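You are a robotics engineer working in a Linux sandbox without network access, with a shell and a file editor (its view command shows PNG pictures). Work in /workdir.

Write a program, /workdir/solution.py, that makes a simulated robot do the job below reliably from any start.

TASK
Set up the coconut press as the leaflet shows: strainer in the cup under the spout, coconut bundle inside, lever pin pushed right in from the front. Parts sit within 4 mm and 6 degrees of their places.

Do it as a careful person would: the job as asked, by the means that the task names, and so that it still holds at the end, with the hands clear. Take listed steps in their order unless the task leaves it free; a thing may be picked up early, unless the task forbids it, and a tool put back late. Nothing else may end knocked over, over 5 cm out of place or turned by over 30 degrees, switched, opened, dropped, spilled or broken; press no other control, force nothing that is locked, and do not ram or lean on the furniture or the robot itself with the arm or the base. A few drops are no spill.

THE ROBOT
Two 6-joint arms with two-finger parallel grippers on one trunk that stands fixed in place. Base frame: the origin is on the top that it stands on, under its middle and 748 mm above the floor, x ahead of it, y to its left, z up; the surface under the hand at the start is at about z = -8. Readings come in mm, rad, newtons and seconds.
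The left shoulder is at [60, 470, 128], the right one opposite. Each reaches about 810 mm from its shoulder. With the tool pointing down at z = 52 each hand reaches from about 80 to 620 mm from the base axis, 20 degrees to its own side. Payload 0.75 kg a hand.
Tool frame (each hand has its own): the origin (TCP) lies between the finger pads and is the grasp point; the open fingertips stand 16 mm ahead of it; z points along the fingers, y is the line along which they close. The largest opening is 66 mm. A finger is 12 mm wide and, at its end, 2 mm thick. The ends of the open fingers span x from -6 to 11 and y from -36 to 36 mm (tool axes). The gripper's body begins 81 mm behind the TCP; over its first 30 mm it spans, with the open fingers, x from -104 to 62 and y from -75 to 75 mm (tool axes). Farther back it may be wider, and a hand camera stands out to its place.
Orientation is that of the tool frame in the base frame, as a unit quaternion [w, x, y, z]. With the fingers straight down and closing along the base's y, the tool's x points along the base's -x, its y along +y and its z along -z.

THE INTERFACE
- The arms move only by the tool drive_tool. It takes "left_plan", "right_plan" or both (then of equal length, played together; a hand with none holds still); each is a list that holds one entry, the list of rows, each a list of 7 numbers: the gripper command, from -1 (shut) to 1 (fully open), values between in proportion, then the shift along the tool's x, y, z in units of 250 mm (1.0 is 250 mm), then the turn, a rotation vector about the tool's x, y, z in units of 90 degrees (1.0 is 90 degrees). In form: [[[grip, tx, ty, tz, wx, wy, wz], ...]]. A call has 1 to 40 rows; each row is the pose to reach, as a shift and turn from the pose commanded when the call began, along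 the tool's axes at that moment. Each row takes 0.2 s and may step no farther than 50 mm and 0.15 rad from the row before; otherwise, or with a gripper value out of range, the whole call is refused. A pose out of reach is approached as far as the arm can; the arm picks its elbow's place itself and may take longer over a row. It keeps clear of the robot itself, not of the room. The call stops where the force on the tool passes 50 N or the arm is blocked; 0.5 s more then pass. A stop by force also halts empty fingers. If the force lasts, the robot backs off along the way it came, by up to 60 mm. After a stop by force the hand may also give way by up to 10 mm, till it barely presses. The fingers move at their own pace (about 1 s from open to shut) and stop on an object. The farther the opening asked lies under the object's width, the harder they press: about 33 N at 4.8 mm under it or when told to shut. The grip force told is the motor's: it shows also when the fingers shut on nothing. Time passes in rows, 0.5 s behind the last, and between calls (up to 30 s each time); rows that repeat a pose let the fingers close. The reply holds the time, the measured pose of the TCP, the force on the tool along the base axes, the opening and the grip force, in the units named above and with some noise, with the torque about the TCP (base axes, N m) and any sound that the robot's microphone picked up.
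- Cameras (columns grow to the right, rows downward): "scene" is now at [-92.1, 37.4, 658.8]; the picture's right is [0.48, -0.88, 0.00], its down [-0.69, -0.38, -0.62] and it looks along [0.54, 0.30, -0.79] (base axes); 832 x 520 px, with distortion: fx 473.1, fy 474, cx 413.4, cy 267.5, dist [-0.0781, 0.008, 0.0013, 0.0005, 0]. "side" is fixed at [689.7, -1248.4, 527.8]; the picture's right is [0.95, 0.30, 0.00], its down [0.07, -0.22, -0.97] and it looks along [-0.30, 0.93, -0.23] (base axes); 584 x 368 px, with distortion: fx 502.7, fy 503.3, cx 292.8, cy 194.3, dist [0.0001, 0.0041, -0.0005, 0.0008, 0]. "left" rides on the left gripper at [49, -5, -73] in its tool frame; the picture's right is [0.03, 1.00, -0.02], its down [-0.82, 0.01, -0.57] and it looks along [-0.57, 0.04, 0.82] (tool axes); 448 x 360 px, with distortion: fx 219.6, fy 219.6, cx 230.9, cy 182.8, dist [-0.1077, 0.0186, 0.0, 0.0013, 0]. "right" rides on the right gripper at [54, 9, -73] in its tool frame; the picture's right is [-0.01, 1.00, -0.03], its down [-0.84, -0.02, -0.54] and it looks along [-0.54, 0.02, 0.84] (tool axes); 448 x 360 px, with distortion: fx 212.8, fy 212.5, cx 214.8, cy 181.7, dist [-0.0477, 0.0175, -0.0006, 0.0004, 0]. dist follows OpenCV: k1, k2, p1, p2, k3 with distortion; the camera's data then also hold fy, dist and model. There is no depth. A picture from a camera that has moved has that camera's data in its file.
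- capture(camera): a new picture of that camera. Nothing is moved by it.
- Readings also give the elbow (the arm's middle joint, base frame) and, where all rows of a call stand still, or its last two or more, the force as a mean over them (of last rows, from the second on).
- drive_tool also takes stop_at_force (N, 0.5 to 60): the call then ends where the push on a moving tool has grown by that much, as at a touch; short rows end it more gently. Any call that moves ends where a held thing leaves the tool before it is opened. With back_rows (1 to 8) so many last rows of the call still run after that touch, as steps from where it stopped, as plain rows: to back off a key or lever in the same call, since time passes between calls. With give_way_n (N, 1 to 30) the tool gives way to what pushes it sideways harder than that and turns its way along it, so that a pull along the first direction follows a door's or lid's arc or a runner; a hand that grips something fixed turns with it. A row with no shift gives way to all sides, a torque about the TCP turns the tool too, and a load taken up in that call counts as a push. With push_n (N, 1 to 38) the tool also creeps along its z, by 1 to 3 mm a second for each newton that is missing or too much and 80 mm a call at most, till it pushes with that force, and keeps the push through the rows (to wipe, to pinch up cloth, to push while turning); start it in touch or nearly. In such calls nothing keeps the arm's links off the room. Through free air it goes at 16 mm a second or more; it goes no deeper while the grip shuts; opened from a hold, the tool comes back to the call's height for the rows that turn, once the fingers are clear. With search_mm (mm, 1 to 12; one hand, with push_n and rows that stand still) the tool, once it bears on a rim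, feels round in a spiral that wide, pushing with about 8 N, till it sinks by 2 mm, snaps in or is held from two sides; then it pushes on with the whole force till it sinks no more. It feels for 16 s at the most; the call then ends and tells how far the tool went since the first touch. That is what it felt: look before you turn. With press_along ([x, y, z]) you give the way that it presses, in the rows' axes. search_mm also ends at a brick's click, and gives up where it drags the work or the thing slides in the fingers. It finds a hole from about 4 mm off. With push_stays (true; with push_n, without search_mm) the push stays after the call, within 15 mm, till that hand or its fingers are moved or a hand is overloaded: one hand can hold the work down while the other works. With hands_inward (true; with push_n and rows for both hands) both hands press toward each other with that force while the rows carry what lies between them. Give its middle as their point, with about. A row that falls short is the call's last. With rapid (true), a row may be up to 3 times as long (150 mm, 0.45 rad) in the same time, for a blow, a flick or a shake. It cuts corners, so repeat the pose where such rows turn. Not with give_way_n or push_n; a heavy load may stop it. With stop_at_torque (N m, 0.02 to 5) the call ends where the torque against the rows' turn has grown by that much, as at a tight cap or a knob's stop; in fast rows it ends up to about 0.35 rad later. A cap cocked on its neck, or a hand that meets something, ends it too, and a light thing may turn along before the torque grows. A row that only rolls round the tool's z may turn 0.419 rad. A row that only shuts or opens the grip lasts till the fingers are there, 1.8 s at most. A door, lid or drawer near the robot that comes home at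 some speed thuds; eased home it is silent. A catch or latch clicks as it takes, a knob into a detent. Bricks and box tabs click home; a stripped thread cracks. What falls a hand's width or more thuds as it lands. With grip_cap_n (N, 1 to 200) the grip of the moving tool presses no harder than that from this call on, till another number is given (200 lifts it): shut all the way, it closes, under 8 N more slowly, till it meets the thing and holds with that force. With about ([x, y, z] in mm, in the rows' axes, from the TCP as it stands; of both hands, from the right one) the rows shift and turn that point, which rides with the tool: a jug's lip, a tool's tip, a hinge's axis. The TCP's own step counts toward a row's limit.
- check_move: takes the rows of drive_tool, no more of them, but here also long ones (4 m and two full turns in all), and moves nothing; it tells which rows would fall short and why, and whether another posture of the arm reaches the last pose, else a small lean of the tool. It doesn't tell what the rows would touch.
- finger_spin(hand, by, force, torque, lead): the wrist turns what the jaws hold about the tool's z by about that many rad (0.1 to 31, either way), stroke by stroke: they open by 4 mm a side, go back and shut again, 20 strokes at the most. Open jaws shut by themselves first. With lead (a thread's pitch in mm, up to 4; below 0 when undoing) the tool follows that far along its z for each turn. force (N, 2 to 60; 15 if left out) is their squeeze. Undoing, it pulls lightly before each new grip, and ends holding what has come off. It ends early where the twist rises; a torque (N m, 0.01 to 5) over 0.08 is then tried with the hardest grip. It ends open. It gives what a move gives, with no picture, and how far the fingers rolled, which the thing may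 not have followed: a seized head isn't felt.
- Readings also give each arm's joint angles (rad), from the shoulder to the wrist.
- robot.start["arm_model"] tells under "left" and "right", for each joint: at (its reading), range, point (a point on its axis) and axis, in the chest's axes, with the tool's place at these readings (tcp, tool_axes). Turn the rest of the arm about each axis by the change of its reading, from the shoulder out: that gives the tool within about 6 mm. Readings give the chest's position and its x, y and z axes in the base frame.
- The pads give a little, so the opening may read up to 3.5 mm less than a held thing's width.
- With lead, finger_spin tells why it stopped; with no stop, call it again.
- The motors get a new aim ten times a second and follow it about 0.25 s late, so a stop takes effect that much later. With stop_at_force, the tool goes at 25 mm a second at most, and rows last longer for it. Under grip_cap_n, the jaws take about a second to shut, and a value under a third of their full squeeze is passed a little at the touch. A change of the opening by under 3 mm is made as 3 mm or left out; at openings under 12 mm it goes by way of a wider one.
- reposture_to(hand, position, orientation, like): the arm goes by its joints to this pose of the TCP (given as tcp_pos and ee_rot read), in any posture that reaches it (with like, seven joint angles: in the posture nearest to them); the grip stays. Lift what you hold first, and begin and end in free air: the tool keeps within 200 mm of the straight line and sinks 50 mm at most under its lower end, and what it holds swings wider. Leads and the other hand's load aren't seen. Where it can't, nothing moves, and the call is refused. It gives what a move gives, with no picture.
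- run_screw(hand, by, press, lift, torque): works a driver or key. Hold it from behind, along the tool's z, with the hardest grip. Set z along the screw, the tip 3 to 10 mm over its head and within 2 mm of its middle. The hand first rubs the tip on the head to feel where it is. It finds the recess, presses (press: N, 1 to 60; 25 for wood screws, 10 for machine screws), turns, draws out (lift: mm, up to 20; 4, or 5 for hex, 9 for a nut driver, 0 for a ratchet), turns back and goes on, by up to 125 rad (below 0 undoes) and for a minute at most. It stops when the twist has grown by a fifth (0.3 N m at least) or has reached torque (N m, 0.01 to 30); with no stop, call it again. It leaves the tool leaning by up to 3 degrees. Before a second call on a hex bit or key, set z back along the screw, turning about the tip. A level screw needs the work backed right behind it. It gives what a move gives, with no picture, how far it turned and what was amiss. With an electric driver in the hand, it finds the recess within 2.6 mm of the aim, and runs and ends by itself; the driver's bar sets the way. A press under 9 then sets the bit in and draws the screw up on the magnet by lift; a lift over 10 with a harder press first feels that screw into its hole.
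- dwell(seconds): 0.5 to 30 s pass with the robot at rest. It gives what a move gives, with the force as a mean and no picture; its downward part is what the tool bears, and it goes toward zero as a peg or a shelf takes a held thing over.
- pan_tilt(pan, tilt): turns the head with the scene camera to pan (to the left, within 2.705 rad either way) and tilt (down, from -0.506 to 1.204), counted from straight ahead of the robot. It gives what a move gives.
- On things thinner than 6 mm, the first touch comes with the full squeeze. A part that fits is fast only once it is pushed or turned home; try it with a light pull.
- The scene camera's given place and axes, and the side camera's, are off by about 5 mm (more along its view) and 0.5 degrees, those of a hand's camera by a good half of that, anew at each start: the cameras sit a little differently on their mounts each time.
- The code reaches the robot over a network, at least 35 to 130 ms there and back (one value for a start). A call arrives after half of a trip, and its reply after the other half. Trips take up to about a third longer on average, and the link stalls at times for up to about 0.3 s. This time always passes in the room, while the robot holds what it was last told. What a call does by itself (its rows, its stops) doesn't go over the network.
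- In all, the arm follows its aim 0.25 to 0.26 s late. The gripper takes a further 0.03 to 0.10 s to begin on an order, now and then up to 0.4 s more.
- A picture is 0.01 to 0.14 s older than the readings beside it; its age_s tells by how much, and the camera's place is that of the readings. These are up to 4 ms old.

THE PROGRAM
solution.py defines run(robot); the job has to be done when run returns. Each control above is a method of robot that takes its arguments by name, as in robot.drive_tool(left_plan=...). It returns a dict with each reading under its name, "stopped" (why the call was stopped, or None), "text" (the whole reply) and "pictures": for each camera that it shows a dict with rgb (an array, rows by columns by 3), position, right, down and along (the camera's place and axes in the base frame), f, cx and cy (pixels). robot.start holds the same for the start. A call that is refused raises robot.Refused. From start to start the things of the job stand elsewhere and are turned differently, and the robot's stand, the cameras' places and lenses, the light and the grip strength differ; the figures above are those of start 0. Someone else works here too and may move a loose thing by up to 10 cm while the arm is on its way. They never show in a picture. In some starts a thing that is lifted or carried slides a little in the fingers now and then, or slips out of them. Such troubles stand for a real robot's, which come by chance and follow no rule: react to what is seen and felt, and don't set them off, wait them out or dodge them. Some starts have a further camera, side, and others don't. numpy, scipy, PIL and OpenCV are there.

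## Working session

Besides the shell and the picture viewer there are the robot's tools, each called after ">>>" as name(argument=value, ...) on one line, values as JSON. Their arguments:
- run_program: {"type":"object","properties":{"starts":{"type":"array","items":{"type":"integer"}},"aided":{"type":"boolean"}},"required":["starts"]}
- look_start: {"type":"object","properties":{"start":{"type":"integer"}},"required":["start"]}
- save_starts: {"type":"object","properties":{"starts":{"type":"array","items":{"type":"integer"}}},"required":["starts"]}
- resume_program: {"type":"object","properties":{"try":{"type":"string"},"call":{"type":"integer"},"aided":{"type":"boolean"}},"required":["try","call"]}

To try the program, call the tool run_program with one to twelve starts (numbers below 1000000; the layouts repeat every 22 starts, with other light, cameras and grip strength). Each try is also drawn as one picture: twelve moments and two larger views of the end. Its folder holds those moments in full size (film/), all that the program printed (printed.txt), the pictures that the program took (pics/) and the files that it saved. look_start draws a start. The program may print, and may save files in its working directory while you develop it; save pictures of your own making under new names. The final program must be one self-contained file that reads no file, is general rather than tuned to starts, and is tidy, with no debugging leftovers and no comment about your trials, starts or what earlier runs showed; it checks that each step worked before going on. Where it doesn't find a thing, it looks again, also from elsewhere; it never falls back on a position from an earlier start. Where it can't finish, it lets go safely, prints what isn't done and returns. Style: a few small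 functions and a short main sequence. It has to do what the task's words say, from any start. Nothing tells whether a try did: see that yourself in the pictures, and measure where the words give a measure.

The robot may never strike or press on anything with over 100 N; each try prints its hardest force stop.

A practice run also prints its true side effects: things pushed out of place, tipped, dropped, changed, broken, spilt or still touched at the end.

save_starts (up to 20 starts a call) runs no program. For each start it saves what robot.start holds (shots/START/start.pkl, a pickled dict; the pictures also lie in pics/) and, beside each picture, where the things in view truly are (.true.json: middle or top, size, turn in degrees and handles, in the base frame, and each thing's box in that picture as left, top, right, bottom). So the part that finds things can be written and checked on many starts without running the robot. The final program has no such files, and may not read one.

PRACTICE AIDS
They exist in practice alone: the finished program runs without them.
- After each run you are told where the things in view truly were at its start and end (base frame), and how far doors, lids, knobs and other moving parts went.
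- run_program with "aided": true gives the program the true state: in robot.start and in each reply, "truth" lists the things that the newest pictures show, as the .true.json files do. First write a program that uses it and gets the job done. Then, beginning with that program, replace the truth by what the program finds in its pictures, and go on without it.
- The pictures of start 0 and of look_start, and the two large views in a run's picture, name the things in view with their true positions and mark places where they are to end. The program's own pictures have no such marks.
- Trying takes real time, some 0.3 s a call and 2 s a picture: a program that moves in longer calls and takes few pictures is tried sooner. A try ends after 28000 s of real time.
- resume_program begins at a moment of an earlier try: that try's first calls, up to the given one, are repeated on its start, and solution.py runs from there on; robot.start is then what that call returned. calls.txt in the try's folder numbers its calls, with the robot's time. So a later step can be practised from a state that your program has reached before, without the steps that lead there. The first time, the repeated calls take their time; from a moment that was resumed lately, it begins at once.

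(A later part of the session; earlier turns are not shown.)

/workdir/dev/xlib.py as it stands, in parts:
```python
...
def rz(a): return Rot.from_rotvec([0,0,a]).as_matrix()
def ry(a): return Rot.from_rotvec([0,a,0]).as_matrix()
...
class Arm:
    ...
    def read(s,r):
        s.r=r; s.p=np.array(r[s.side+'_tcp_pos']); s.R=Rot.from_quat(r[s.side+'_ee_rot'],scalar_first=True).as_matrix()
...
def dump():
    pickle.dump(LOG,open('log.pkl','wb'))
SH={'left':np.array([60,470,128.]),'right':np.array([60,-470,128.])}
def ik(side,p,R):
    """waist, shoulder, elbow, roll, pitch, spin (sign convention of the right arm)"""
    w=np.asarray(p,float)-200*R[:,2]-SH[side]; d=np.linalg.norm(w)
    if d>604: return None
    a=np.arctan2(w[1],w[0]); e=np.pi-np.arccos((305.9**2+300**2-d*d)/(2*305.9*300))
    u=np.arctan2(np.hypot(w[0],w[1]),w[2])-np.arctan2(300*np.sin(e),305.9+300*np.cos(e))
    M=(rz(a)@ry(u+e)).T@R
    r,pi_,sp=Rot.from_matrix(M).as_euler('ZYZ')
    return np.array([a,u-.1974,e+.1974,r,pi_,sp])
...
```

View /tmp/a.png

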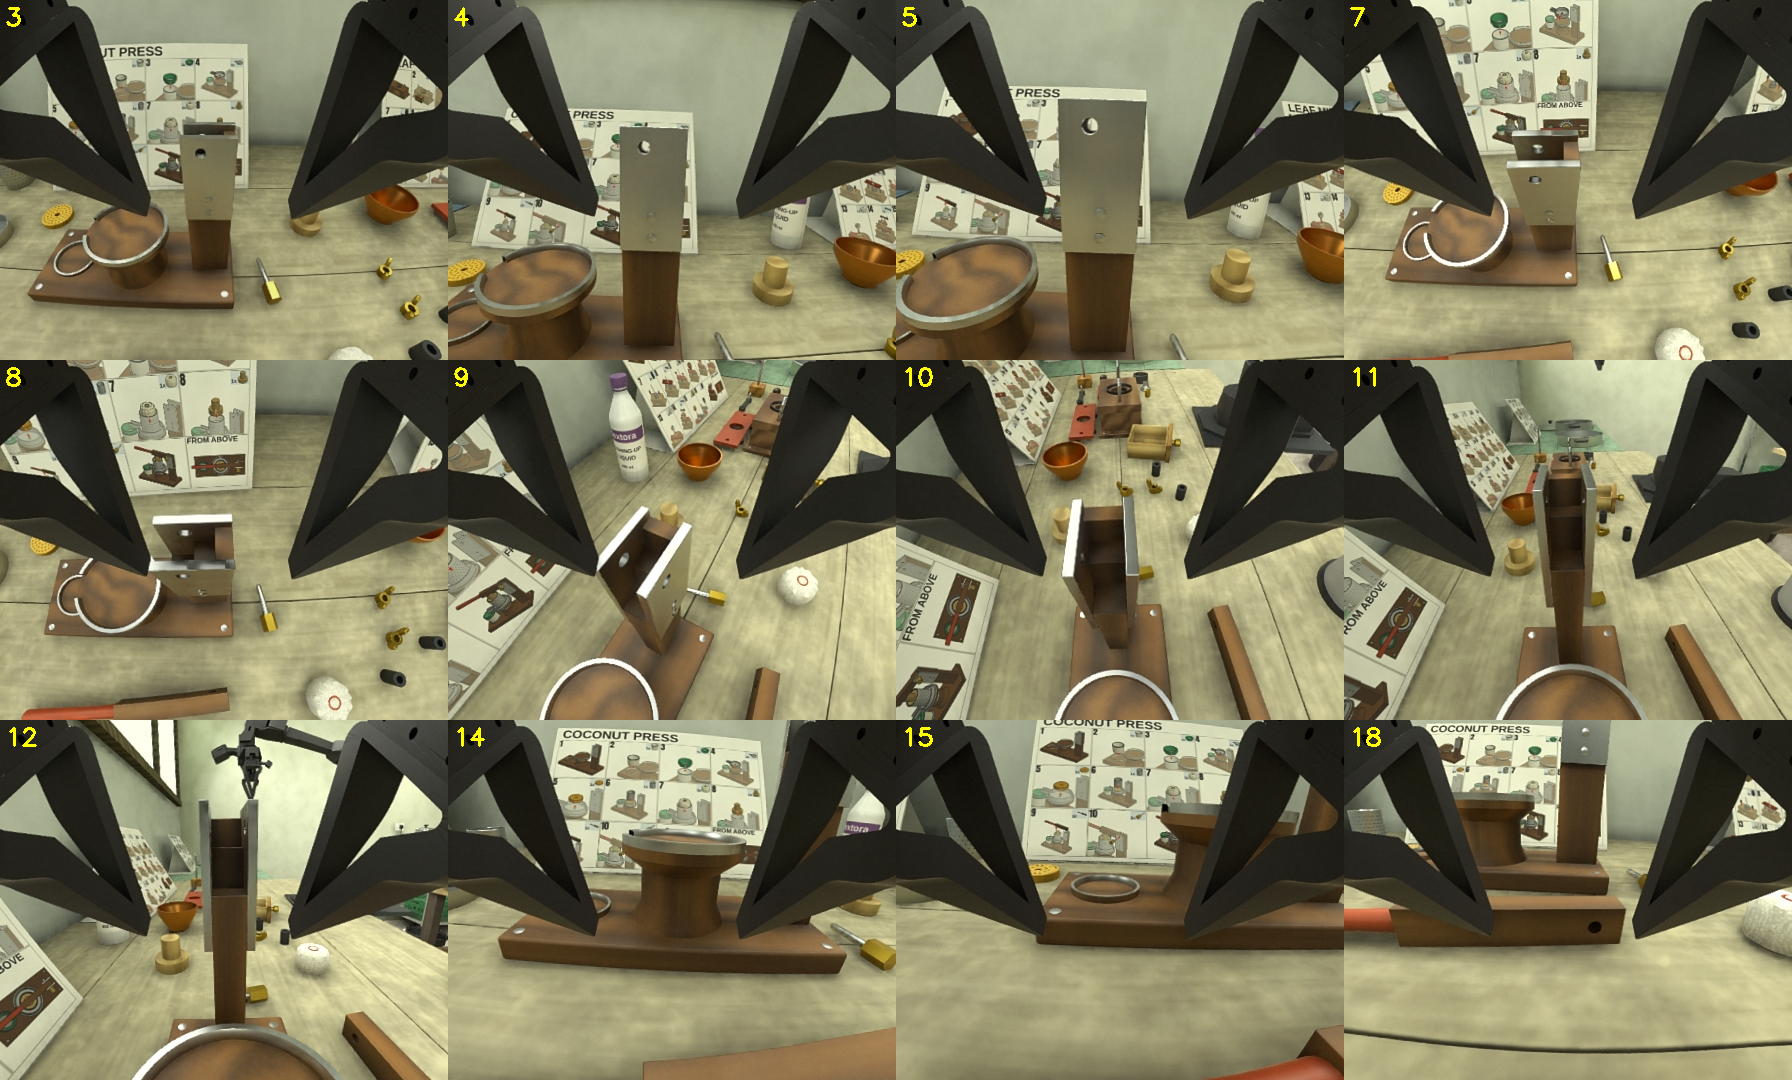

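View /tmp/b.png

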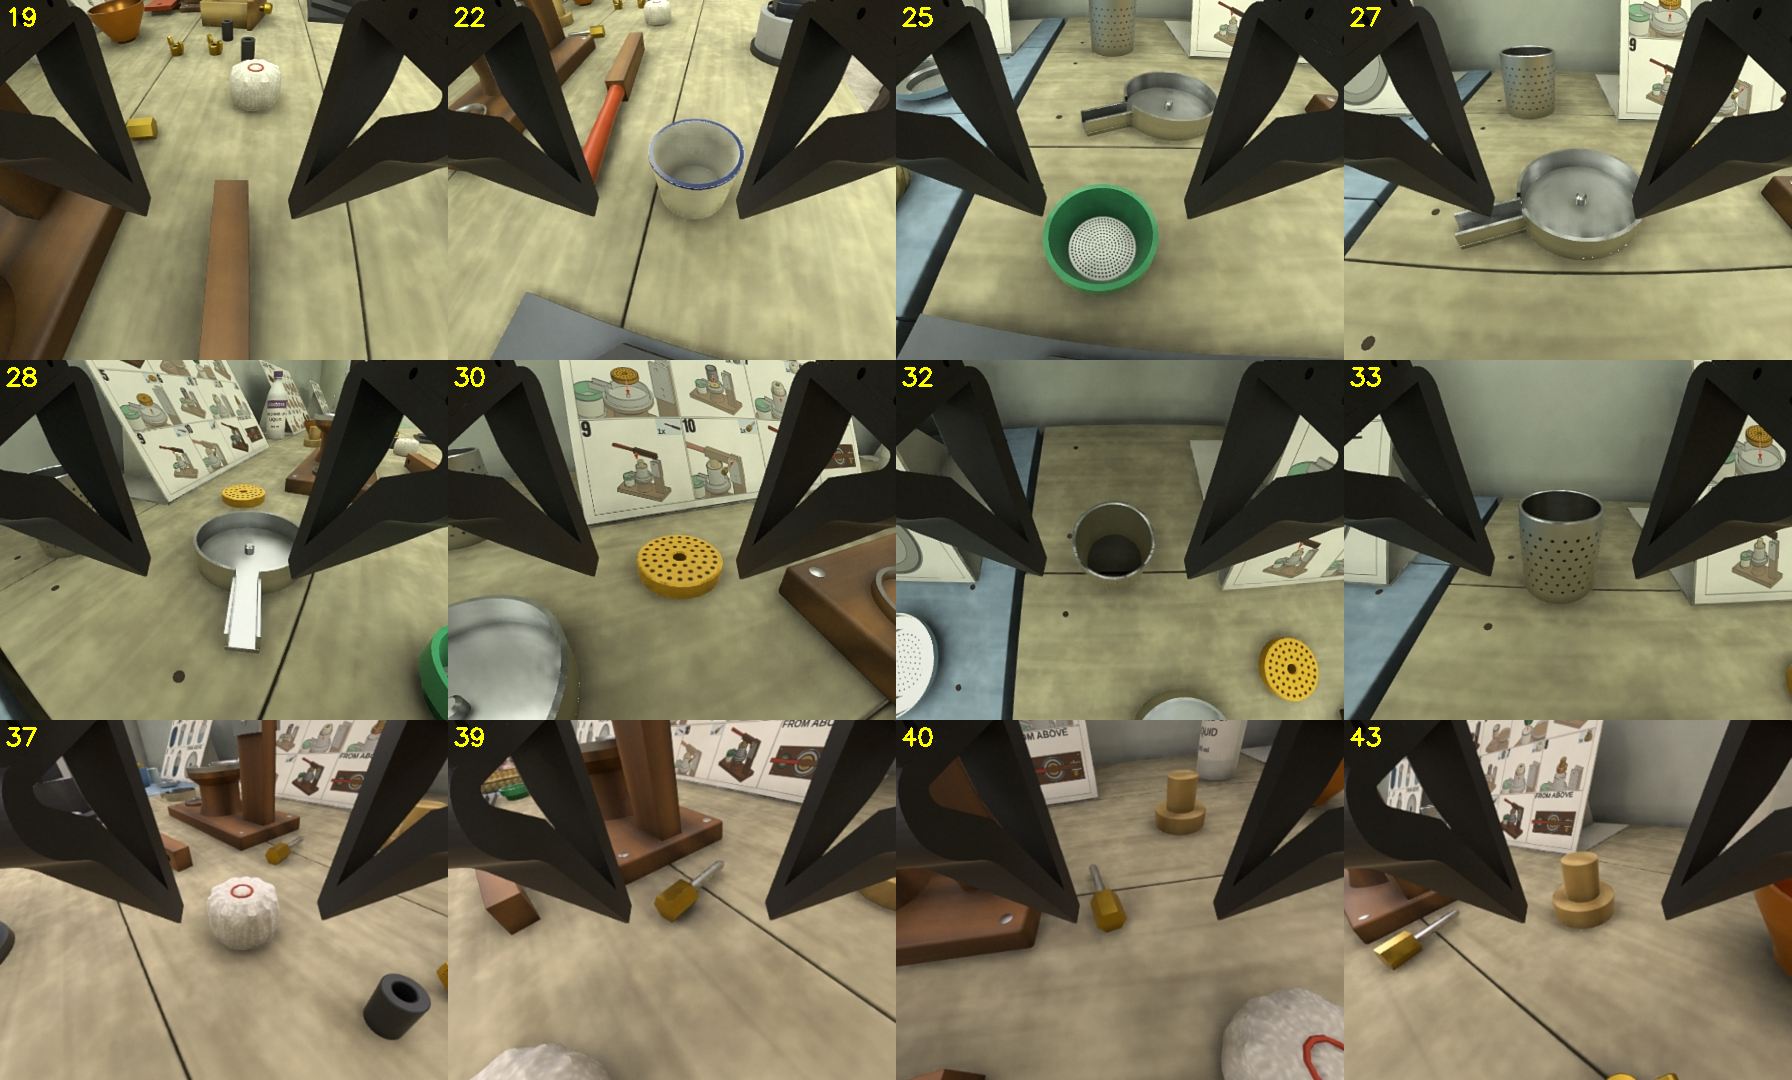

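```bash
cd /workdir
cat > dev/sfm.py <<'E'
import numpy as np, cv2, pickle, sys
from scipy.spatial.transform import Rotation as Rot
from scipy.optimize import least_squares
import scipy.sparse as sp
def K(p): return np.array([[p['f'],0,p['cx']],[0,p['fy'],p['cy']],[0,0,1.]])
def RC(p):
    u,_,v=np.linalg.svd(np.c_[p['right'],p['down'],p['along']]); return u@v,np.array(p['position'],float)
def und(p,x): return cv2.undistortPointsIter(np.array(x,float).reshape(-1,1,2),K(p),np.array(p['dist']),None,None,(3,30,1e-6)).reshape(-1,2)
def sfm(pics,names,extra=[]):
    masks={}
    for c in ('left','right'):
        st=[cv2.cvtColor(p['rgb'],cv2.COLOR_RGB2GRAY) for p,n in zip(pics,names) if n==c]
        if st: masks[c]=255-cv2.dilate(((np.percentile(st,80,axis=0)<75)*255).astype(np.uint8),np.ones((13,13)))
    sift=cv2.SIFT_create(1500,contrastThreshold=0.008,enable_precise_upscale=True)
    F=[]
    for p,n in zip(pics,names):
        k,d=sift.detectAndCompute(cv2.cvtColor(p['rgb'],cv2.COLOR_RGB2GRAY),masks.get(n))
        d=np.sqrt(d/(d.sum(1,keepdims=True)+1e-9)); x=und(p,[a.pt for a in k]); R,C=RC(p)
        r=np.c_[x,np.ones(len(x))]@R.T; F.append((x,d,r/np.linalg.norm(r,axis=1,keepdims=True),C))
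    par={}
    def find(a):
        while par.setdefault(a,a)!=a: par[a]=par[par[a]]; a=par[a]
        return a
    for i in range(len(F)):
        for j in range(i):
            b=F[i][3]-F[j][3]
            if np.linalg.norm(b)<5: continue
            S=F[i][1]@F[j][1].T
            a=S.argmax(1); s1=S.max(1); S2=S.copy(); S2[np.arange(len(a)),a]=0; s2=S2.max(1)
            ok=((1-s1)<0.6*(1-s2))&(S.argmax(0)[a]==np.arange(len(a)))
            ii=np.nonzero(ok)[0]; jj=a[ok]
            e=np.abs(np.cross(F[i][2][ii],F[j][2][jj])@b/np.linalg.norm(b))<0.1
            ii,jj=ii[e],jj[e]
            if len(ii)<15: continue
            E,m=cv2.findEssentialMat(F[i][0][ii],F[j][0][jj],np.eye(3),cv2.RANSAC,0.999,1/220)
            if m is None or m.sum()<15: continue
            for u,v in zip(ii[m.ravel()>0],jj[m.ravel()>0]): par[find((i,u))]=find((j,v))
    tr={}
    for a in list(par): tr.setdefault(find(a),[]).append(a)
    tr=[t for t in tr.values() if len(t)>=3 and len({a for a,_ in t})==len(t)]
    X=[];O=[]
    for t in tr:
        A=np.zeros((3,3));b=np.zeros(3)
        for i,u in t: r=F[i][2][u]; P=np.eye(3)-np.outer(r,r); A+=P; b+=P@F[i][3]
        if np.linalg.eigvalsh(A)[0]<0.01: continue
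        x=np.linalg.solve(A,b)
        if any((x-F[i][3])@F[i][2][u]<0.985*np.linalg.norm(x-F[i][3]) for i,u in t): continue
        O+=[(i,len(X),*F[i][0][u]) for i,u in t]; X.append(x)
    O=np.array(O); X=np.array(X); ci=O[:,0].astype(int); pi=O[:,1].astype(int); n=len(pics)
    R=np.array([RC(p)[0] for p in pics]); C=np.array([RC(p)[1] for p in pics]); R0=R.copy(); C0=C.copy(); f=np.array([p['f'] for p in pics])[ci]
    sr=np.array([0.009 if x in('scene','side') else 0.1 for x in names])*3
    for it in range(40):
        d=X[pi]-C[ci]; c=np.einsum('nji,nj->ni',R[ci],d); r=(c[:,:2]/c[:,2:]-O[:,2:])*f[:,None]
        e=np.linalg.norm(r,axis=1); w=np.sqrt(1/(1+(e/max(0.6,15*0.8**it))**2))*(c[:,2]>10)/0.5
        Jp=np.zeros((len(c),2,3)); Jp[:,0,0]=Jp[:,1,1]=1; Jp[:,:,2]=-c[:,:2]/c[:,2:]; Jp*=(f*w/c[:,2])[:,None,None]
        JX=np.einsum('nij,nkj->nik',Jp,R[ci]); Jw=np.cross(JX,d[:,None,:])
        V=np.concatenate([Jw,-JX,JX],2); cols=np.concatenate([ci[:,None]*6+np.arange(6),6*n+pi[:,None]*3+np.arange(3)],1)
        J=sp.csr_matrix((V.ravel(),(np.repeat(np.arange(2*len(c)),9),np.repeat(cols,2,0).ravel())),shape=(2*len(c),6*n+3*len(X)))
        pw=np.r_[np.c_[np.repeat(1/sr[:,None]**2,3,1),np.full((n,3),1/30**2)].ravel(),np.full(3*len(X),1e-4)]
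        pr=np.r_[np.c_[Rot.from_matrix(R@R0.transpose(0,2,1)).as_rotvec(),C-C0].ravel(),np.zeros(3*len(X))]
        dx=sp.linalg.spsolve((J.T@J+sp.diags(pw)).tocsc(),-(J.T@(r*w[:,None]).ravel()+pw*pr),permc_spec='MMD_AT_PLUS_A')
        dc=dx[:6*n].reshape(n,6); R=Rot.from_rotvec(dc[:,:3]).as_matrix()@R; C+=dc[:,3:]; X+=dx[6*n:].reshape(-1,3)
    print('pts',len(X),'obs',len(O),'median err',np.median(e))
    return R,C,X,np.bincount(ci[e<1.5],minlength=n),R0,C0
if __name__=='__main__':
    pics=[];names=[];meta=[]
    for f in sys.argv[2:]:
        for r in pickle.load(open(f+'/log.pkl','rb')):
            for n,p in r['pictures'].items(): pics.append(p); names.append(n); meta.append(r.get('arm'))
    R,C,X,cnt,R0,C0=sfm(pics,names)
    pickle.dump(dict(pics=pics,names=names,meta=meta,R=R,C=C,X=X,cnt=cnt,R0=R0,C0=C0),open(sys.argv[1],'wb'))
    for i in range(len(pics)):
        print(i,names[i],cnt[i],'base',np.degrees(Rot.from_matrix(R[i]@R0[i].T).as_rotvec()).round(1),(C[i]-C0[i]).round(1),'cam',np.degrees(Rot.from_matrix(R0[i].T@R[i]).as_rotvec()).round(1),(R0[i].T@(C[i]-C0[i])).round(1))
E
time python3 dev/sfm.py dev/sfm0.pkl runs/005_start0 runs/004_start0
```

```text
pts 2846 obs 15528 median err 0.2584166670333966
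0 left 474 base [-1.2 -0.4  2.3] [ 1.4  0.6 -0.8] cam [-1.  -0.2 -2.4] [1.4 0.4 1. ]
1 left 478 base [-0.9  0.2  2.5] [1.2 0.7 1.5] cam [ 0.3 -0.  -2.7] [ 0.7  1.6 -1. ]
2 left 443 base [-1.5  0.6  2.8] [ 0.1 -0.5  2.2] cam [ 0.7  0.4 -3.1] [-0.4  1.3 -1.8]
3 left 346 base [-2.1  1.   2.4] [-1.6  0.6  1.2] cam [ 1.1  0.7 -3. ] [ 0.7  0.  -2. ]
4 left 142 base [-2.8  1.2  2.1] [-3.6 -0.2 -0.4] cam [ 1.4  1.6 -3.1] [-0.1 -1.  -3.5]
5 left 121 base [-2.8  1.1  2.2] [-3.3 -0.3 -0.6] cam [ 1.2  1.4 -3.2] [-0.2 -1.4 -3.1]
6 left 290 base [-2.1  1.   2.5] [-1.7  0.   1.7] cam [ 1.1  0.8 -3.1] [ 0.1  0.4 -2.4]
7 left 420 base [-1.5  0.6  2.3] [-0.1  1.3  1.7] cam [ 0.7  0.2 -2.7] [ 1.4  0.9 -1.4]
8 left 411 base [-0.9  0.4  2. ] [1.7 1.  1.9] cam [ 0.5 -0.  -2.2] [ 1.   2.3 -1. ]
9 left 319 base [-2.1  0.6  2.4] [ 0.2  2.1 -0.3] cam [-1.3  0.1 -3. ] [ 1.3 -1.6 -0.6]
10 left 287 base [-2.3  0.7  2.4] [ 0.6  2.3 -1.1] cam [-2.1  0.7 -2.6] [ 0.6 -2.5 -0.3]
11 left 321 base [-2.4  1.3  2.8] [ 0.5  2.  -0.5] cam [-2.2  1.6 -2.9] [ 0.6 -1.7 -1.3]
12 left 186 base [-2.2  1.8  3. ] [ 1.6  2.9 -0.3] cam [-1.9  2.5 -2.7] [ 1.7 -1.1 -2.6]
13 left 395 base [-2.5  1.   2.6] [ 0.4  1.9 -0.5] cam [-2.   0.9 -3. ] [ 0.7 -1.6 -0.8]
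14 left 191 base [-2.4  1.1  3. ] [-3.8 -1.8  0.4] cam [ 1.2  1.9 -3.3] [-1.7 -1.1 -3.8]
15 left 150 base [-2.4  0.9  3.1] [-3.2 -2.3 -0.2] cam [ 1.   2.1 -3.4] [-2.1 -1.4 -3. ]
16 left 221 base [-0.7  0.5  3.1] [ 1.1 -1.3  3.1] cam [ 0.6  0.3 -3.1] [-1.2  2.1 -2.6]
17 left 29 base [-1.2  0.5  3.3] [-2.1 -2.3  3.1] cam [ 0.6  1.1 -3.3] [-2.1  0.3 -3.9]
18 left 61 base [-2.2  1.4  2.9] [-4.3 -1.1  1.7] cam [ 1.4  1.9 -3. ] [-1.  -0.  -4.6]
19 left 115 base [-2.1  0.9  3.2] [-2.1  0.5  0.8] cam [-1.6  0.9 -3.5] [-1.9 -0.1 -1.3]
20 left 203 base [-2.   0.8  3.1] [-1.6 -0.1  1.1] cam [-1.   0.5 -3.6] [-1.3  0.2 -1.4]
21 left 176 base [-1.7  0.4  3.1] [-2.  -1.1  1.1] cam [-1.3  0.2 -3.4] [-2.   1.1 -1.1]
22 left 97 base [-2.   1.1  3.4] [-2.9 -0.8  1. ] cam [-1.4  0.8 -3.8] [-2.9  0.9 -0.9]
23 left 197 base [-2.   0.7  2.9] [-1.3 -1.   1.7] cam [-0.6  0.3 -3.5] [-1.5  0.9 -1.6]
24 left 94 base [-0.  -1.2  3.2] [ 2.9 -1.7 -0.1] cam [-1.1  0.9 -3.1] [-1.7  2.7  1. ]
25 left 10 base [-0.7 -1.2  3.5] [ 2.3 -1.   0.8] cam [-1.2  1.6 -3.2] [-1.1  2.3  0.8]
26 left 152 base [-0.3 -1.1  3.1] [ 2.6 -1.2 -0.7] cam [-1.   0.7 -3.1] [-1.3  2.2  1.5]
27 left 44 base [-1.3 -1.3  3.6] [ 1.6 -1.7 -0.4] cam [-1.2  1.7 -3.4] [-1.8  0.7  1.4]
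28 left 39 base [-1.2 -0.9  3.6] [ 1.6  2.5 -2.2] cam [-1.3  3.2 -1.9] [ 2.5 -2.7  0.2]
29 left 82 base [-0.7 -1.1  3.1] [ 0.6 -1.6 -1.2] cam [-1.   0.7 -3.1] [-1.4  0.7  1.4]
30 left 83 base [-2.1 -0.8  3.5] [ 0.7 -1.  -1.5] cam [-1.3  2.1 -3.4] [-0.7 -0.7  1.6]
31 left 138 base [-1.3 -1.2  3. ] [ 0.6 -1.1 -0.8] cam [-1.1  0.8 -3.2] [-1.1 -0.1  1. ]
32 left 63 base [-0.3 -0.9  2.7] [ 2.5 -0.2 -2.1] cam [-0.8  0.5 -2.7] [-0.3  1.7  2.7]
33 left 33 base [-1.7 -1.3  3.3] [ 0.9  0.  -0.7] cam [-1.2  1.8 -3.2] [-0.  -0.1  1.2]
34 left 386 base [-1.5 -0.5  2.5] [ 1.5 -1.1  0.4] cam [-0.4  0.4 -2.9] [-1.1  1.4  0.6]
35 right 354 base [ 5.1  1.7 -1.9] [-2.1  0.8 -1.3] cam [-1.1  3.4  4.4] [ 1.7 -2.   0.4]
36 right 107 base [ 3.6  3.6 -3.5] [-1.2  1.8 -1.3] cam [-1.7  4.   4.4] [1.8 0.8 1.5]
37 right 57 base [ 3.5  3.3 -5. ] [-1.   4.6  0.9] cam [-1.9 -1.2  6.6] [2.9 3.  2.4]
38 right 149 base [ 4.2  3.4 -3.4] [-0.2  1.1 -0.6] cam [-2.3  2.4  5.4] [0.7 0.4 1. ]
39 right 60 base [ 3.9  3.  -4.6] [0.6 1.7 0.7] cam [-2.2 -0.2  6.4] [0.3 1.7 0.8]
40 right 24 base [ 3.4  4.  -4.1] [-1.1 -0.4  4.1] cam [ 3.7 -0.7  5.5] [-0.3  2.3 -3.6]
41 right 244 base [ 4.8  2.5 -2.7] [-0.3 -1.6 -1.4] cam [-1.8  2.9  5. ] [-0.9 -1.9  0.4]
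42 right 117 base [ 4.8  2.4 -2.2] [ 0.6 -4.9 -3. ] cam [-1.9  4.2  3.6] [-3.9 -3.9  1.8]
43 right 82 base [ 4.4  1.8 -4.9] [ 1.4 -0.4  0.3] cam [-2.2 -1.7  6.2] [-1.3  0.6  0.4]
44 right 418 base [ 4.8  2.6 -1.9] [-1.6 -0.2 -1.5] cam [-1.8  3.5  4.3] [ 1.  -1.9  0.6]
45 right 132 base [ 4.7  3.3 -3.2] [ 2.  -0.6  2.3] cam [-4.3 -1.3  4.8] [-1.9  2.1 -1.2]
46 right 355 base [ 5.2  1.4 -1.9] [-2.2  1.2 -2. ] cam [-1.6  3.4  4.3] [ 2.1 -2.1  1.1]
47 scene 207 base [ 0.1 -0.1 -0. ] [ 0.8 -2.1 -0.6] cam [0.2 0.  0. ] [2.3 0.7 0.3]
48 left 431 base [-1.1 -0.6  2.1] [ 2.3  0.9 -0.9] cam [-1.1 -0.1 -2.2] [2.2 0.9 1.1]
49 left 431 base [-1.1 -0.6  2.1] [ 2.4  0.9 -0.9] cam [-1.1 -0.1 -2.2] [2.3 1.  1.1]
50 left 416 base [-1.9  0.2  2.8] [ 0.1 -0.6  0.4] cam [-1.1  0.4 -3.2] [-0.3  0.6 -0.1]
51 left 292 base [-2.2 -0.3  2.8] [-0.   0.1 -1.7] cam [-2.1  1.  -2.7] [-0.1 -0.5  1.6]
52 scene 150 base [ 0.1 -0.1 -0.1] [ 0.8 -1.8 -0.6] cam [0.2 0.  0. ] [2.  0.5 0.4]
53 side 0 base [0. 0. 0.] [0. 0. 0.] cam [0. 0. 0.] [0. 0. 0.]
54 left 96 base [-2.2 -0.1  3.1] [-0.   0.2 -1.5] cam [-2.1  1.4 -2.9] [-0.1 -0.8  1.3]
55 scene 177 base [ 0.1 -0.1 -0.1] [ 0.9 -1.9 -0.8] cam [0.2 0.  0. ] [2.1 0.6 0.6]
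56 side 0 base [0. 0. 0.] [0. 0. 0.] cam [0. 0. 0.] [0. 0. 0.]
57 left 367 base [-2.3  0.4  2.7] [ 1.   0.7 -0.9] cam [-2.2  1.1 -2.5] [ 1.  -1.1  0.4]
58 left 417 base [-2.3  1.6  2.5] [-1.5  0.9  1.5] cam [-0.4  0.5 -3.7] [-0.3  0.3 -2.3]
59 left 208 base [-2.7  2.6  2.2] [-3.4  1.6  0.8] cam [ 0.1  1.5 -4. ] [-1.2  0.1 -3.7]
60 scene 218 base [ 0.  -0.1 -0.1] [ 1.1 -1.3 -0.2] cam [0.1 0.1 0.1] [ 1.7 -0.2  0.4]
61 side 0 base [0. 0. 0.] [0. 0. 0.] cam [0. 0. 0.] [0. 0. 0.]
62 left 426 base [-2.3  1.6  2.5] [-1.5  1.   1.4] cam [-0.4  0.4 -3.7] [-0.3  0.1 -2.2]
63 left 367 base [-2.2  1.1  2.5] [ 1.4  1.9 -0.6] cam [-2.3  1.  -2.5] [ 1.  -2.1 -0.7]
64 left 285 base [-2.1  1.1  2.7] [ 2.2  1.6 -1.4] cam [-2.3  2.1 -1.8] [ 1.  -2.8 -0.7]
65 scene 193 base [-0.  -0.  -0.1] [1.4 0.3 0.9] cam [0. 0. 0.] [ 0.1 -1.7 -0. ]
66 scene 202 base [ 0.2 -0.1 -0. ] [ 2.6 -2.3  0.1] cam [ 0.2 -0.   0.1] [ 3.5 -0.1  0. ]
67 scene 276 base [-0.1 -0.1 -0.1] [ 0.3  3.3 -0.2] cam [ 0.1  0.1 -0. ] [-3.2  0.7 -0.2]
68 scene 225 base [-0.1 -0.1 -0.1] [ 0.1 -0.8 -1.3] cam [0.1 0.1 0. ] [0.8 1.  0.7]
real	1m17.961s
user	1m27.512s
sys	0m3.007s
```

```bash
cd /workdir; cat > dev/errfit.py <<'E'
import sys; sys.path.insert(0,'/workdir/dev')
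from xlib import *
D=pickle.load(open(sys.argv[1],'rb'))
def chain(side,q):
    R1=rz(q[0]); R2=R1@ry(q[1]+.1974); e=SH[side]+305.9*R2[:,2]; R3=R2@ry(q[2]-.1974); w=e+300*R3[:,2]; R4=R3@rz(q[3]); R5=R4@ry(q[4]); R6=R5@rz(q[5])
    ax=np.array([R1[:,2],R1[:,1],R1[:,1],R3[:,2],R4[:,1],R5[:,2]]); pt=np.array([SH[side],SH[side],e,w,w,w])
    return ax,pt,w+200*R6[:,2],R6
def skew(v): return np.cross(np.eye(3),v)
for side in ('left','right'):
  rows=[]
  for i,n in enumerate(D['names']):
    m=D['meta'][i]
    if n!=side or m is None or D['cnt'][i]<40: continue
    p=np.array(m[side+'_tcp_pos']); R=Rot.from_quat(m[side+'_ee_rot'],scalar_first=True).as_matrix()
    q=ik(side,p,R); ax,pt,_,_=chain(side,q)
    C=D['C0'][i]; dw=Rot.from_matrix(D['R'][i]@D['R0'][i].T).as_rotvec(); dc=D['C'][i]-C
    masses=[(0.8,(pt[1]+pt[2])/2,2),(0.7,(pt[2]+pt[3])/2,3),(0.8,pt[3]+80*R[:,2]-5*R[:,0],6)]
    tau=np.array([sum(ms*np.cross(c-pt[j],[0,0,-9.81e-3])@ax[j] for ms,c,k in masses if j<k) for j in range(6)])
    J=np.r_[ax.T,np.cross(ax,C-pt).T]
    rows.append((i,q,J,tau,R,C,np.r_[dw,dc],D['cnt'][i],p))
  W=np.r_[[1/np.radians(.15)]*3,[1/.6]*3]
  for name in ('off','off+mount','off+mount+sag','off+mount+sag+play'):
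    A=[];b=[]
    for i,q,J,tau,R,C,y,c,p in rows:
        B=[J,np.block([[np.eye(3),np.zeros((3,3))],[-skew(C-[300,100,100]),np.eye(3)]]),np.r_[0,0,0,C-[300,100,100]][:,None]]; pr=[.05]*6+[.01]*3+[8]*3+[.01]
        if 'mount' in name: B.append(np.block([[R,0*R],[0*R,R]])); pr+=[.05]*3+[5]*3
        if 'sag' in name: B.append(J*tau); pr+=[.01,.01,.01,.05,.05,.05]
        if 'play' in name: B.append(J*np.tanh(tau/.05)); pr+=[.01]*6
        A.append(np.hstack(B)*W[:,None]); b.append(y*W)
    A=np.vstack(A); b=np.concatenate(b); x=np.linalg.solve(A.T@A+np.diag(1/np.array(pr)**2),A.T@b)
    res=(b-A@x).reshape(-1,6)/W; res[:,:3]*=57.3
    print(side,name,'rms',res.std(0).round(2)); print('   off',np.degrees(x[:6]).round(2),'world',np.degrees(x[6:9]).round(2),x[9:12].round(1),x[12].round(4),'mount',np.degrees(x[13:16]).round(2),x[16:19].round(1),'sag',np.degrees(x[19:25]).round(2),'play',np.degrees(x[25:]).round(2))
  if len(sys.argv)>2:
    for r,e in zip(rows,res): print(r[0],r[7],r[1].round(2),r[3].round(2),e.round(2))
E
python3 dev/errfit.py dev/sfm0.pkl
```

```text
Traceback (most recent call last):
  File "/workdir/dev/errfit.py", line 15, in <module>
    q=ik(side,p,R); ax,pt,_,_=chain(side,q)
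                              ~~~~~^^^^^^^^
  File "/workdir/dev/errfit.py", line 5, in chain
    R1=rz(q[0]); R2=R1@ry(q[1]+.1974); e=SH[side]+305.9*R2[:,2]; R3=R2@ry(q[2]-.1974); w=e+300*R3[:,2]; R4=R3@rz(q[3]); R5=R4@ry(q[4]); R6=R5@rz(q[5])
          ~^^^
TypeError: 'NoneType' object is not subscriptable
```

```bash
cd /workdir; sed -i 's/if d>604: return None/if d>605.8: return None/' dev/xlib.py; python3 - <<'E'
import re
s=open('dev/errfit.py').read()
s=s.replace("q=ik(side,p,R); ax,pt,_,_=chain(side,q)","q=np.delete(m[side+'_joint angles'],2)*([-1,1,1,-1,1,-1] if side=='left' else 1); ax,pt,pf,Rf=chain(side,q)\n    if i%8==0: print(q,(pf-p).round(1),np.degrees(Rot.from_matrix(Rf@R.T).as_rotvec()).round(1))")
open('dev/errfit.py','w').write(s)
E
python3 dev/errfit.py dev/sfm0.pkl
```

```text
[-0.834  0.297  1.232 -0.016  2.049 -0.058] [ 0.4 -0.1 -0.5] [-0.   0.1  0.1]
[-0.929  0.829  0.246 -0.188  2.18  -1.026] [-0.  -0.3 -0.7] [-0.1 -0.  -0.1]
[-1.019  0.08   1.864 -0.237  1.358 -0.949] [ 0.1 -0.4  0.2] [ 0.1  0.  -0.1]
[ 0.11  -0.328  2.45   0.026  1.311  0.106] [ 0.5  0.2 -0. ] [0.  0.1 0.1]
[0.106 0.468 1.269 0.021 1.695 0.105] [ 0.   0.4 -0.5] [ 0.   0.1 -0.1]
left off rms [0.29 0.16 0.14 1.59 0.66 0.88]
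   off [ 0.28 -0.18 -0.4  -1.24 -0.73 -2.43] world [ 0.02  0.34 -0.03] [-1.4  4.1 -2.1] -0.0023 mount [] [] sag [] play []
left off+mount rms [0.05 0.1  0.04 0.38 0.32 0.27]
   off [ 0.24 -0.22 -0.42 -1.32 -0.52 -1.07] world [-0.02  0.61 -0.02] [-0.5  2.4 -5.5] -0.003 mount [-0.26 -0.53 -1.39] [ 1.5  0.2 -3.1] sag [] play []
left off+mount+sag rms [0.05 0.07 0.04 0.36 0.3  0.28]
   off [ 0.24 -0.34 -0.56 -1.3  -0.51 -1.06] world [-0.03  0.62 -0.02] [-0.4  2.2 -6. ] -0.0025 mount [-0.25 -0.51 -1.42] [ 1.4  0.2 -3.4] sag [ 0.    0.01  0.06 -0.04 -0.46 -0.09] play []
left off+mount+sag+play rms [0.05 0.07 0.04 0.35 0.29 0.28]
   off [ 0.24 -0.33 -0.49 -1.3  -0.51 -1.04] world [-0.03  0.62 -0.02] [-0.5  2.2 -6. ] -0.0026 mount [-0.25 -0.52 -1.43] [ 1.4  0.2 -3.4] sag [ 0.    0.01  0.04  0.   -0.9  -0.08] play [ 0.   -0.01 -0.02 -0.01  0.07 -0.07]
right off rms [0.07 0.06 0.07 0.56 0.66 0.21]
   off [-1.7   0.03 -0.85  4.68 -0.9   0.34] world [ 0.35  0.39 -0.18] [-4.  -4.3 -2.1] -0.0043 mount [] [] sag [] play []
right off+mount rms [0.06 0.06 0.07 0.39 0.35 0.18]
   off [-1.42  0.11 -1.03  4.8  -0.84 -0.33] world [ 0.26  0.36 -0.22] [-5.2 -4.7 -4.7] -0.0072 mount [0.05 0.   0.88] [-0.1 -2.9 -2.2] sag [] play []
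right off+mount+sag rms [0.06 0.05 0.07 0.38 0.35 0.16]
   off [-1.42  0.07 -0.76  4.78 -0.79 -0.31] world [ 0.28  0.36 -0.22] [-5.3 -4.9 -5. ] -0.0078 mount [ 0.04 -0.    0.87] [-0.2 -2.9 -2.6] sag [ 0.    0.01 -0.09 -0.05 -0.25  0.01] play []
right off+mount+sag+play rms [0.05 0.04 0.08 0.36 0.33 0.15]
   off [-1.41  0.06 -0.69  4.78 -0.69 -0.29] world [ 0.3   0.37 -0.22] [-5.2 -4.8 -4.9] -0.0079 mount [ 0.07 -0.1   0.87] [-0.3 -3.  -2.4] sag [ 0.    0.01 -0.1  -1.23 -0.28  0.03] play [ 0.    0.   -0.03  0.28  0.01  0.02]
```

```bash
cd /workdir
cat > dev/tri.py <<'E'
import sys; sys.path.insert(0,'/workdir/dev')
from sfm import *
D=pickle.load(open('/workdir/dev/sfm0.pkl','rb'))
X=D['X']; m=(abs(X[:,2]+10)<10)&(X[:,0]>0)&(X[:,0]<600)&(abs(X[:,1]-150)<400)
for t in (5,3,1.5,1):
    A=np.c_[X[:,:2]-[300,100],np.ones(len(X))]; c=np.linalg.lstsq(A[m],X[m,2],rcond=None)[0]; m&=abs(A@c-X[:,2])<t
Rw=Rot.from_rotvec([-c[1],c[0],0]).as_matrix(); o=np.array([300,100,c[2]])
S=265/286*0.997
C=(D['C']-o)@Rw.T/S; R=Rw@D['R']; XX=(X-o)@Rw.T/S
def ray(i,u,v):
    x=und(D['pics'][i],[[447-u,359-v]])[0]; r=R[i]@np.r_[x,1]; return r/np.linalg.norm(r)
def tri(*obs):
    A=np.zeros((3,3));b=np.zeros(3)
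    for i,u,v in obs: r=ray(i,u,v); P=np.eye(3)-np.outer(r,r); A+=P; b+=P@C[i]
    return np.linalg.solve(A,b)
def onz(i,u,v,z): r=ray(i,u,v); return C[i]+r*(z-C[i][2])/r[2]
if __name__=='__main__':
    np.set_printoptions(precision=1,suppress=True)
    print(c*[57.3,57.3,1],m.sum())
    print('cheek',tri((5,163,100),(3,181,138),(7,163,168)),tri((5,249,99),(3,236,137),(7,236,167)),tri((5,168,253),(3,186,219),(7,182,224)),tri((5,240,253),(3,231,219),(7,229,224)),'hole',tri((5,193,126),(3,200,154),(7,190,179)))
    a=tri((14,51,214),(7,40,272)); b=tri((14,397,235),(7,233,281)); print('board',a,b,onz(7,66,207,a[2]),onz(7,230,223,a[2]))
    L=XX[(XX[:,2]>15)&(XX[:,0]>190)&(abs(XX[:,1]-130)<250)]; k=np.ones(len(L),bool)
    for t in (30,10,5,3,2):
        A=np.c_[L[:,1:],np.ones(len(L))]; cc=np.linalg.lstsq(A[k],L[k,0],rcond=None)[0]; k=abs(A@cc-L[:,0])<t
    print('leaflet',np.degrees(np.arctan(cc[:2])),cc[2]*S+300,k.sum(),len(L),L[k].min(0)*S,L[k].max(0)*S)
E
python3 dev/tri.py
python3 -c "
import cv2,numpy as np,pickle
D=pickle.load(open('dev/sfm0.pkl','rb'))
def crop(i,u,v,w): 
    im=np.ascontiguousarray(D['pics'][i]['rgb'][::-1,::-1,::-1]); return cv2.resize(cv2.getRectSubPix(im,(w,w),(u,v)),(440,440),interpolation=cv2.INTER_CUBIC)
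t=[crop(14,236,160,150),crop(12,228,130,120),crop(10,207,190,120),crop(8,192,195,110),crop(27,205,200,210),crop(28,248,220,160),crop(25,205,238,130),crop(22,248,168,120),crop(30,232,205,100),crop(33,216,185,130),crop(43,238,170,90),crop(43,72,215,100)]
cv2.imwrite('/tmp/a.png',np.vstack([np.hstack(t[i:i+4]) for i in (0,4,8)]))"
```

```text
[ -0.2   0.1 -10.5] 1226
cheek [ 31.1 -15.2 231.9] [ 33.8 -62.8 233.8] [ 33.3 -13.6 130.8] [ 35.2 -63.5 134.2] hole [ 32.7 -31.6 217.3]
board [-20.3 215.3  18. ] [ -2.2 -75.1  18.2] [ 90.4 221.6  18. ] [ 85.4 -66.6  18. ]
leaflet [-6.8 30.1] 521.5568002944847 459 531 [199.9 -89.   14.1] [380.3 322.4 256.6]
```

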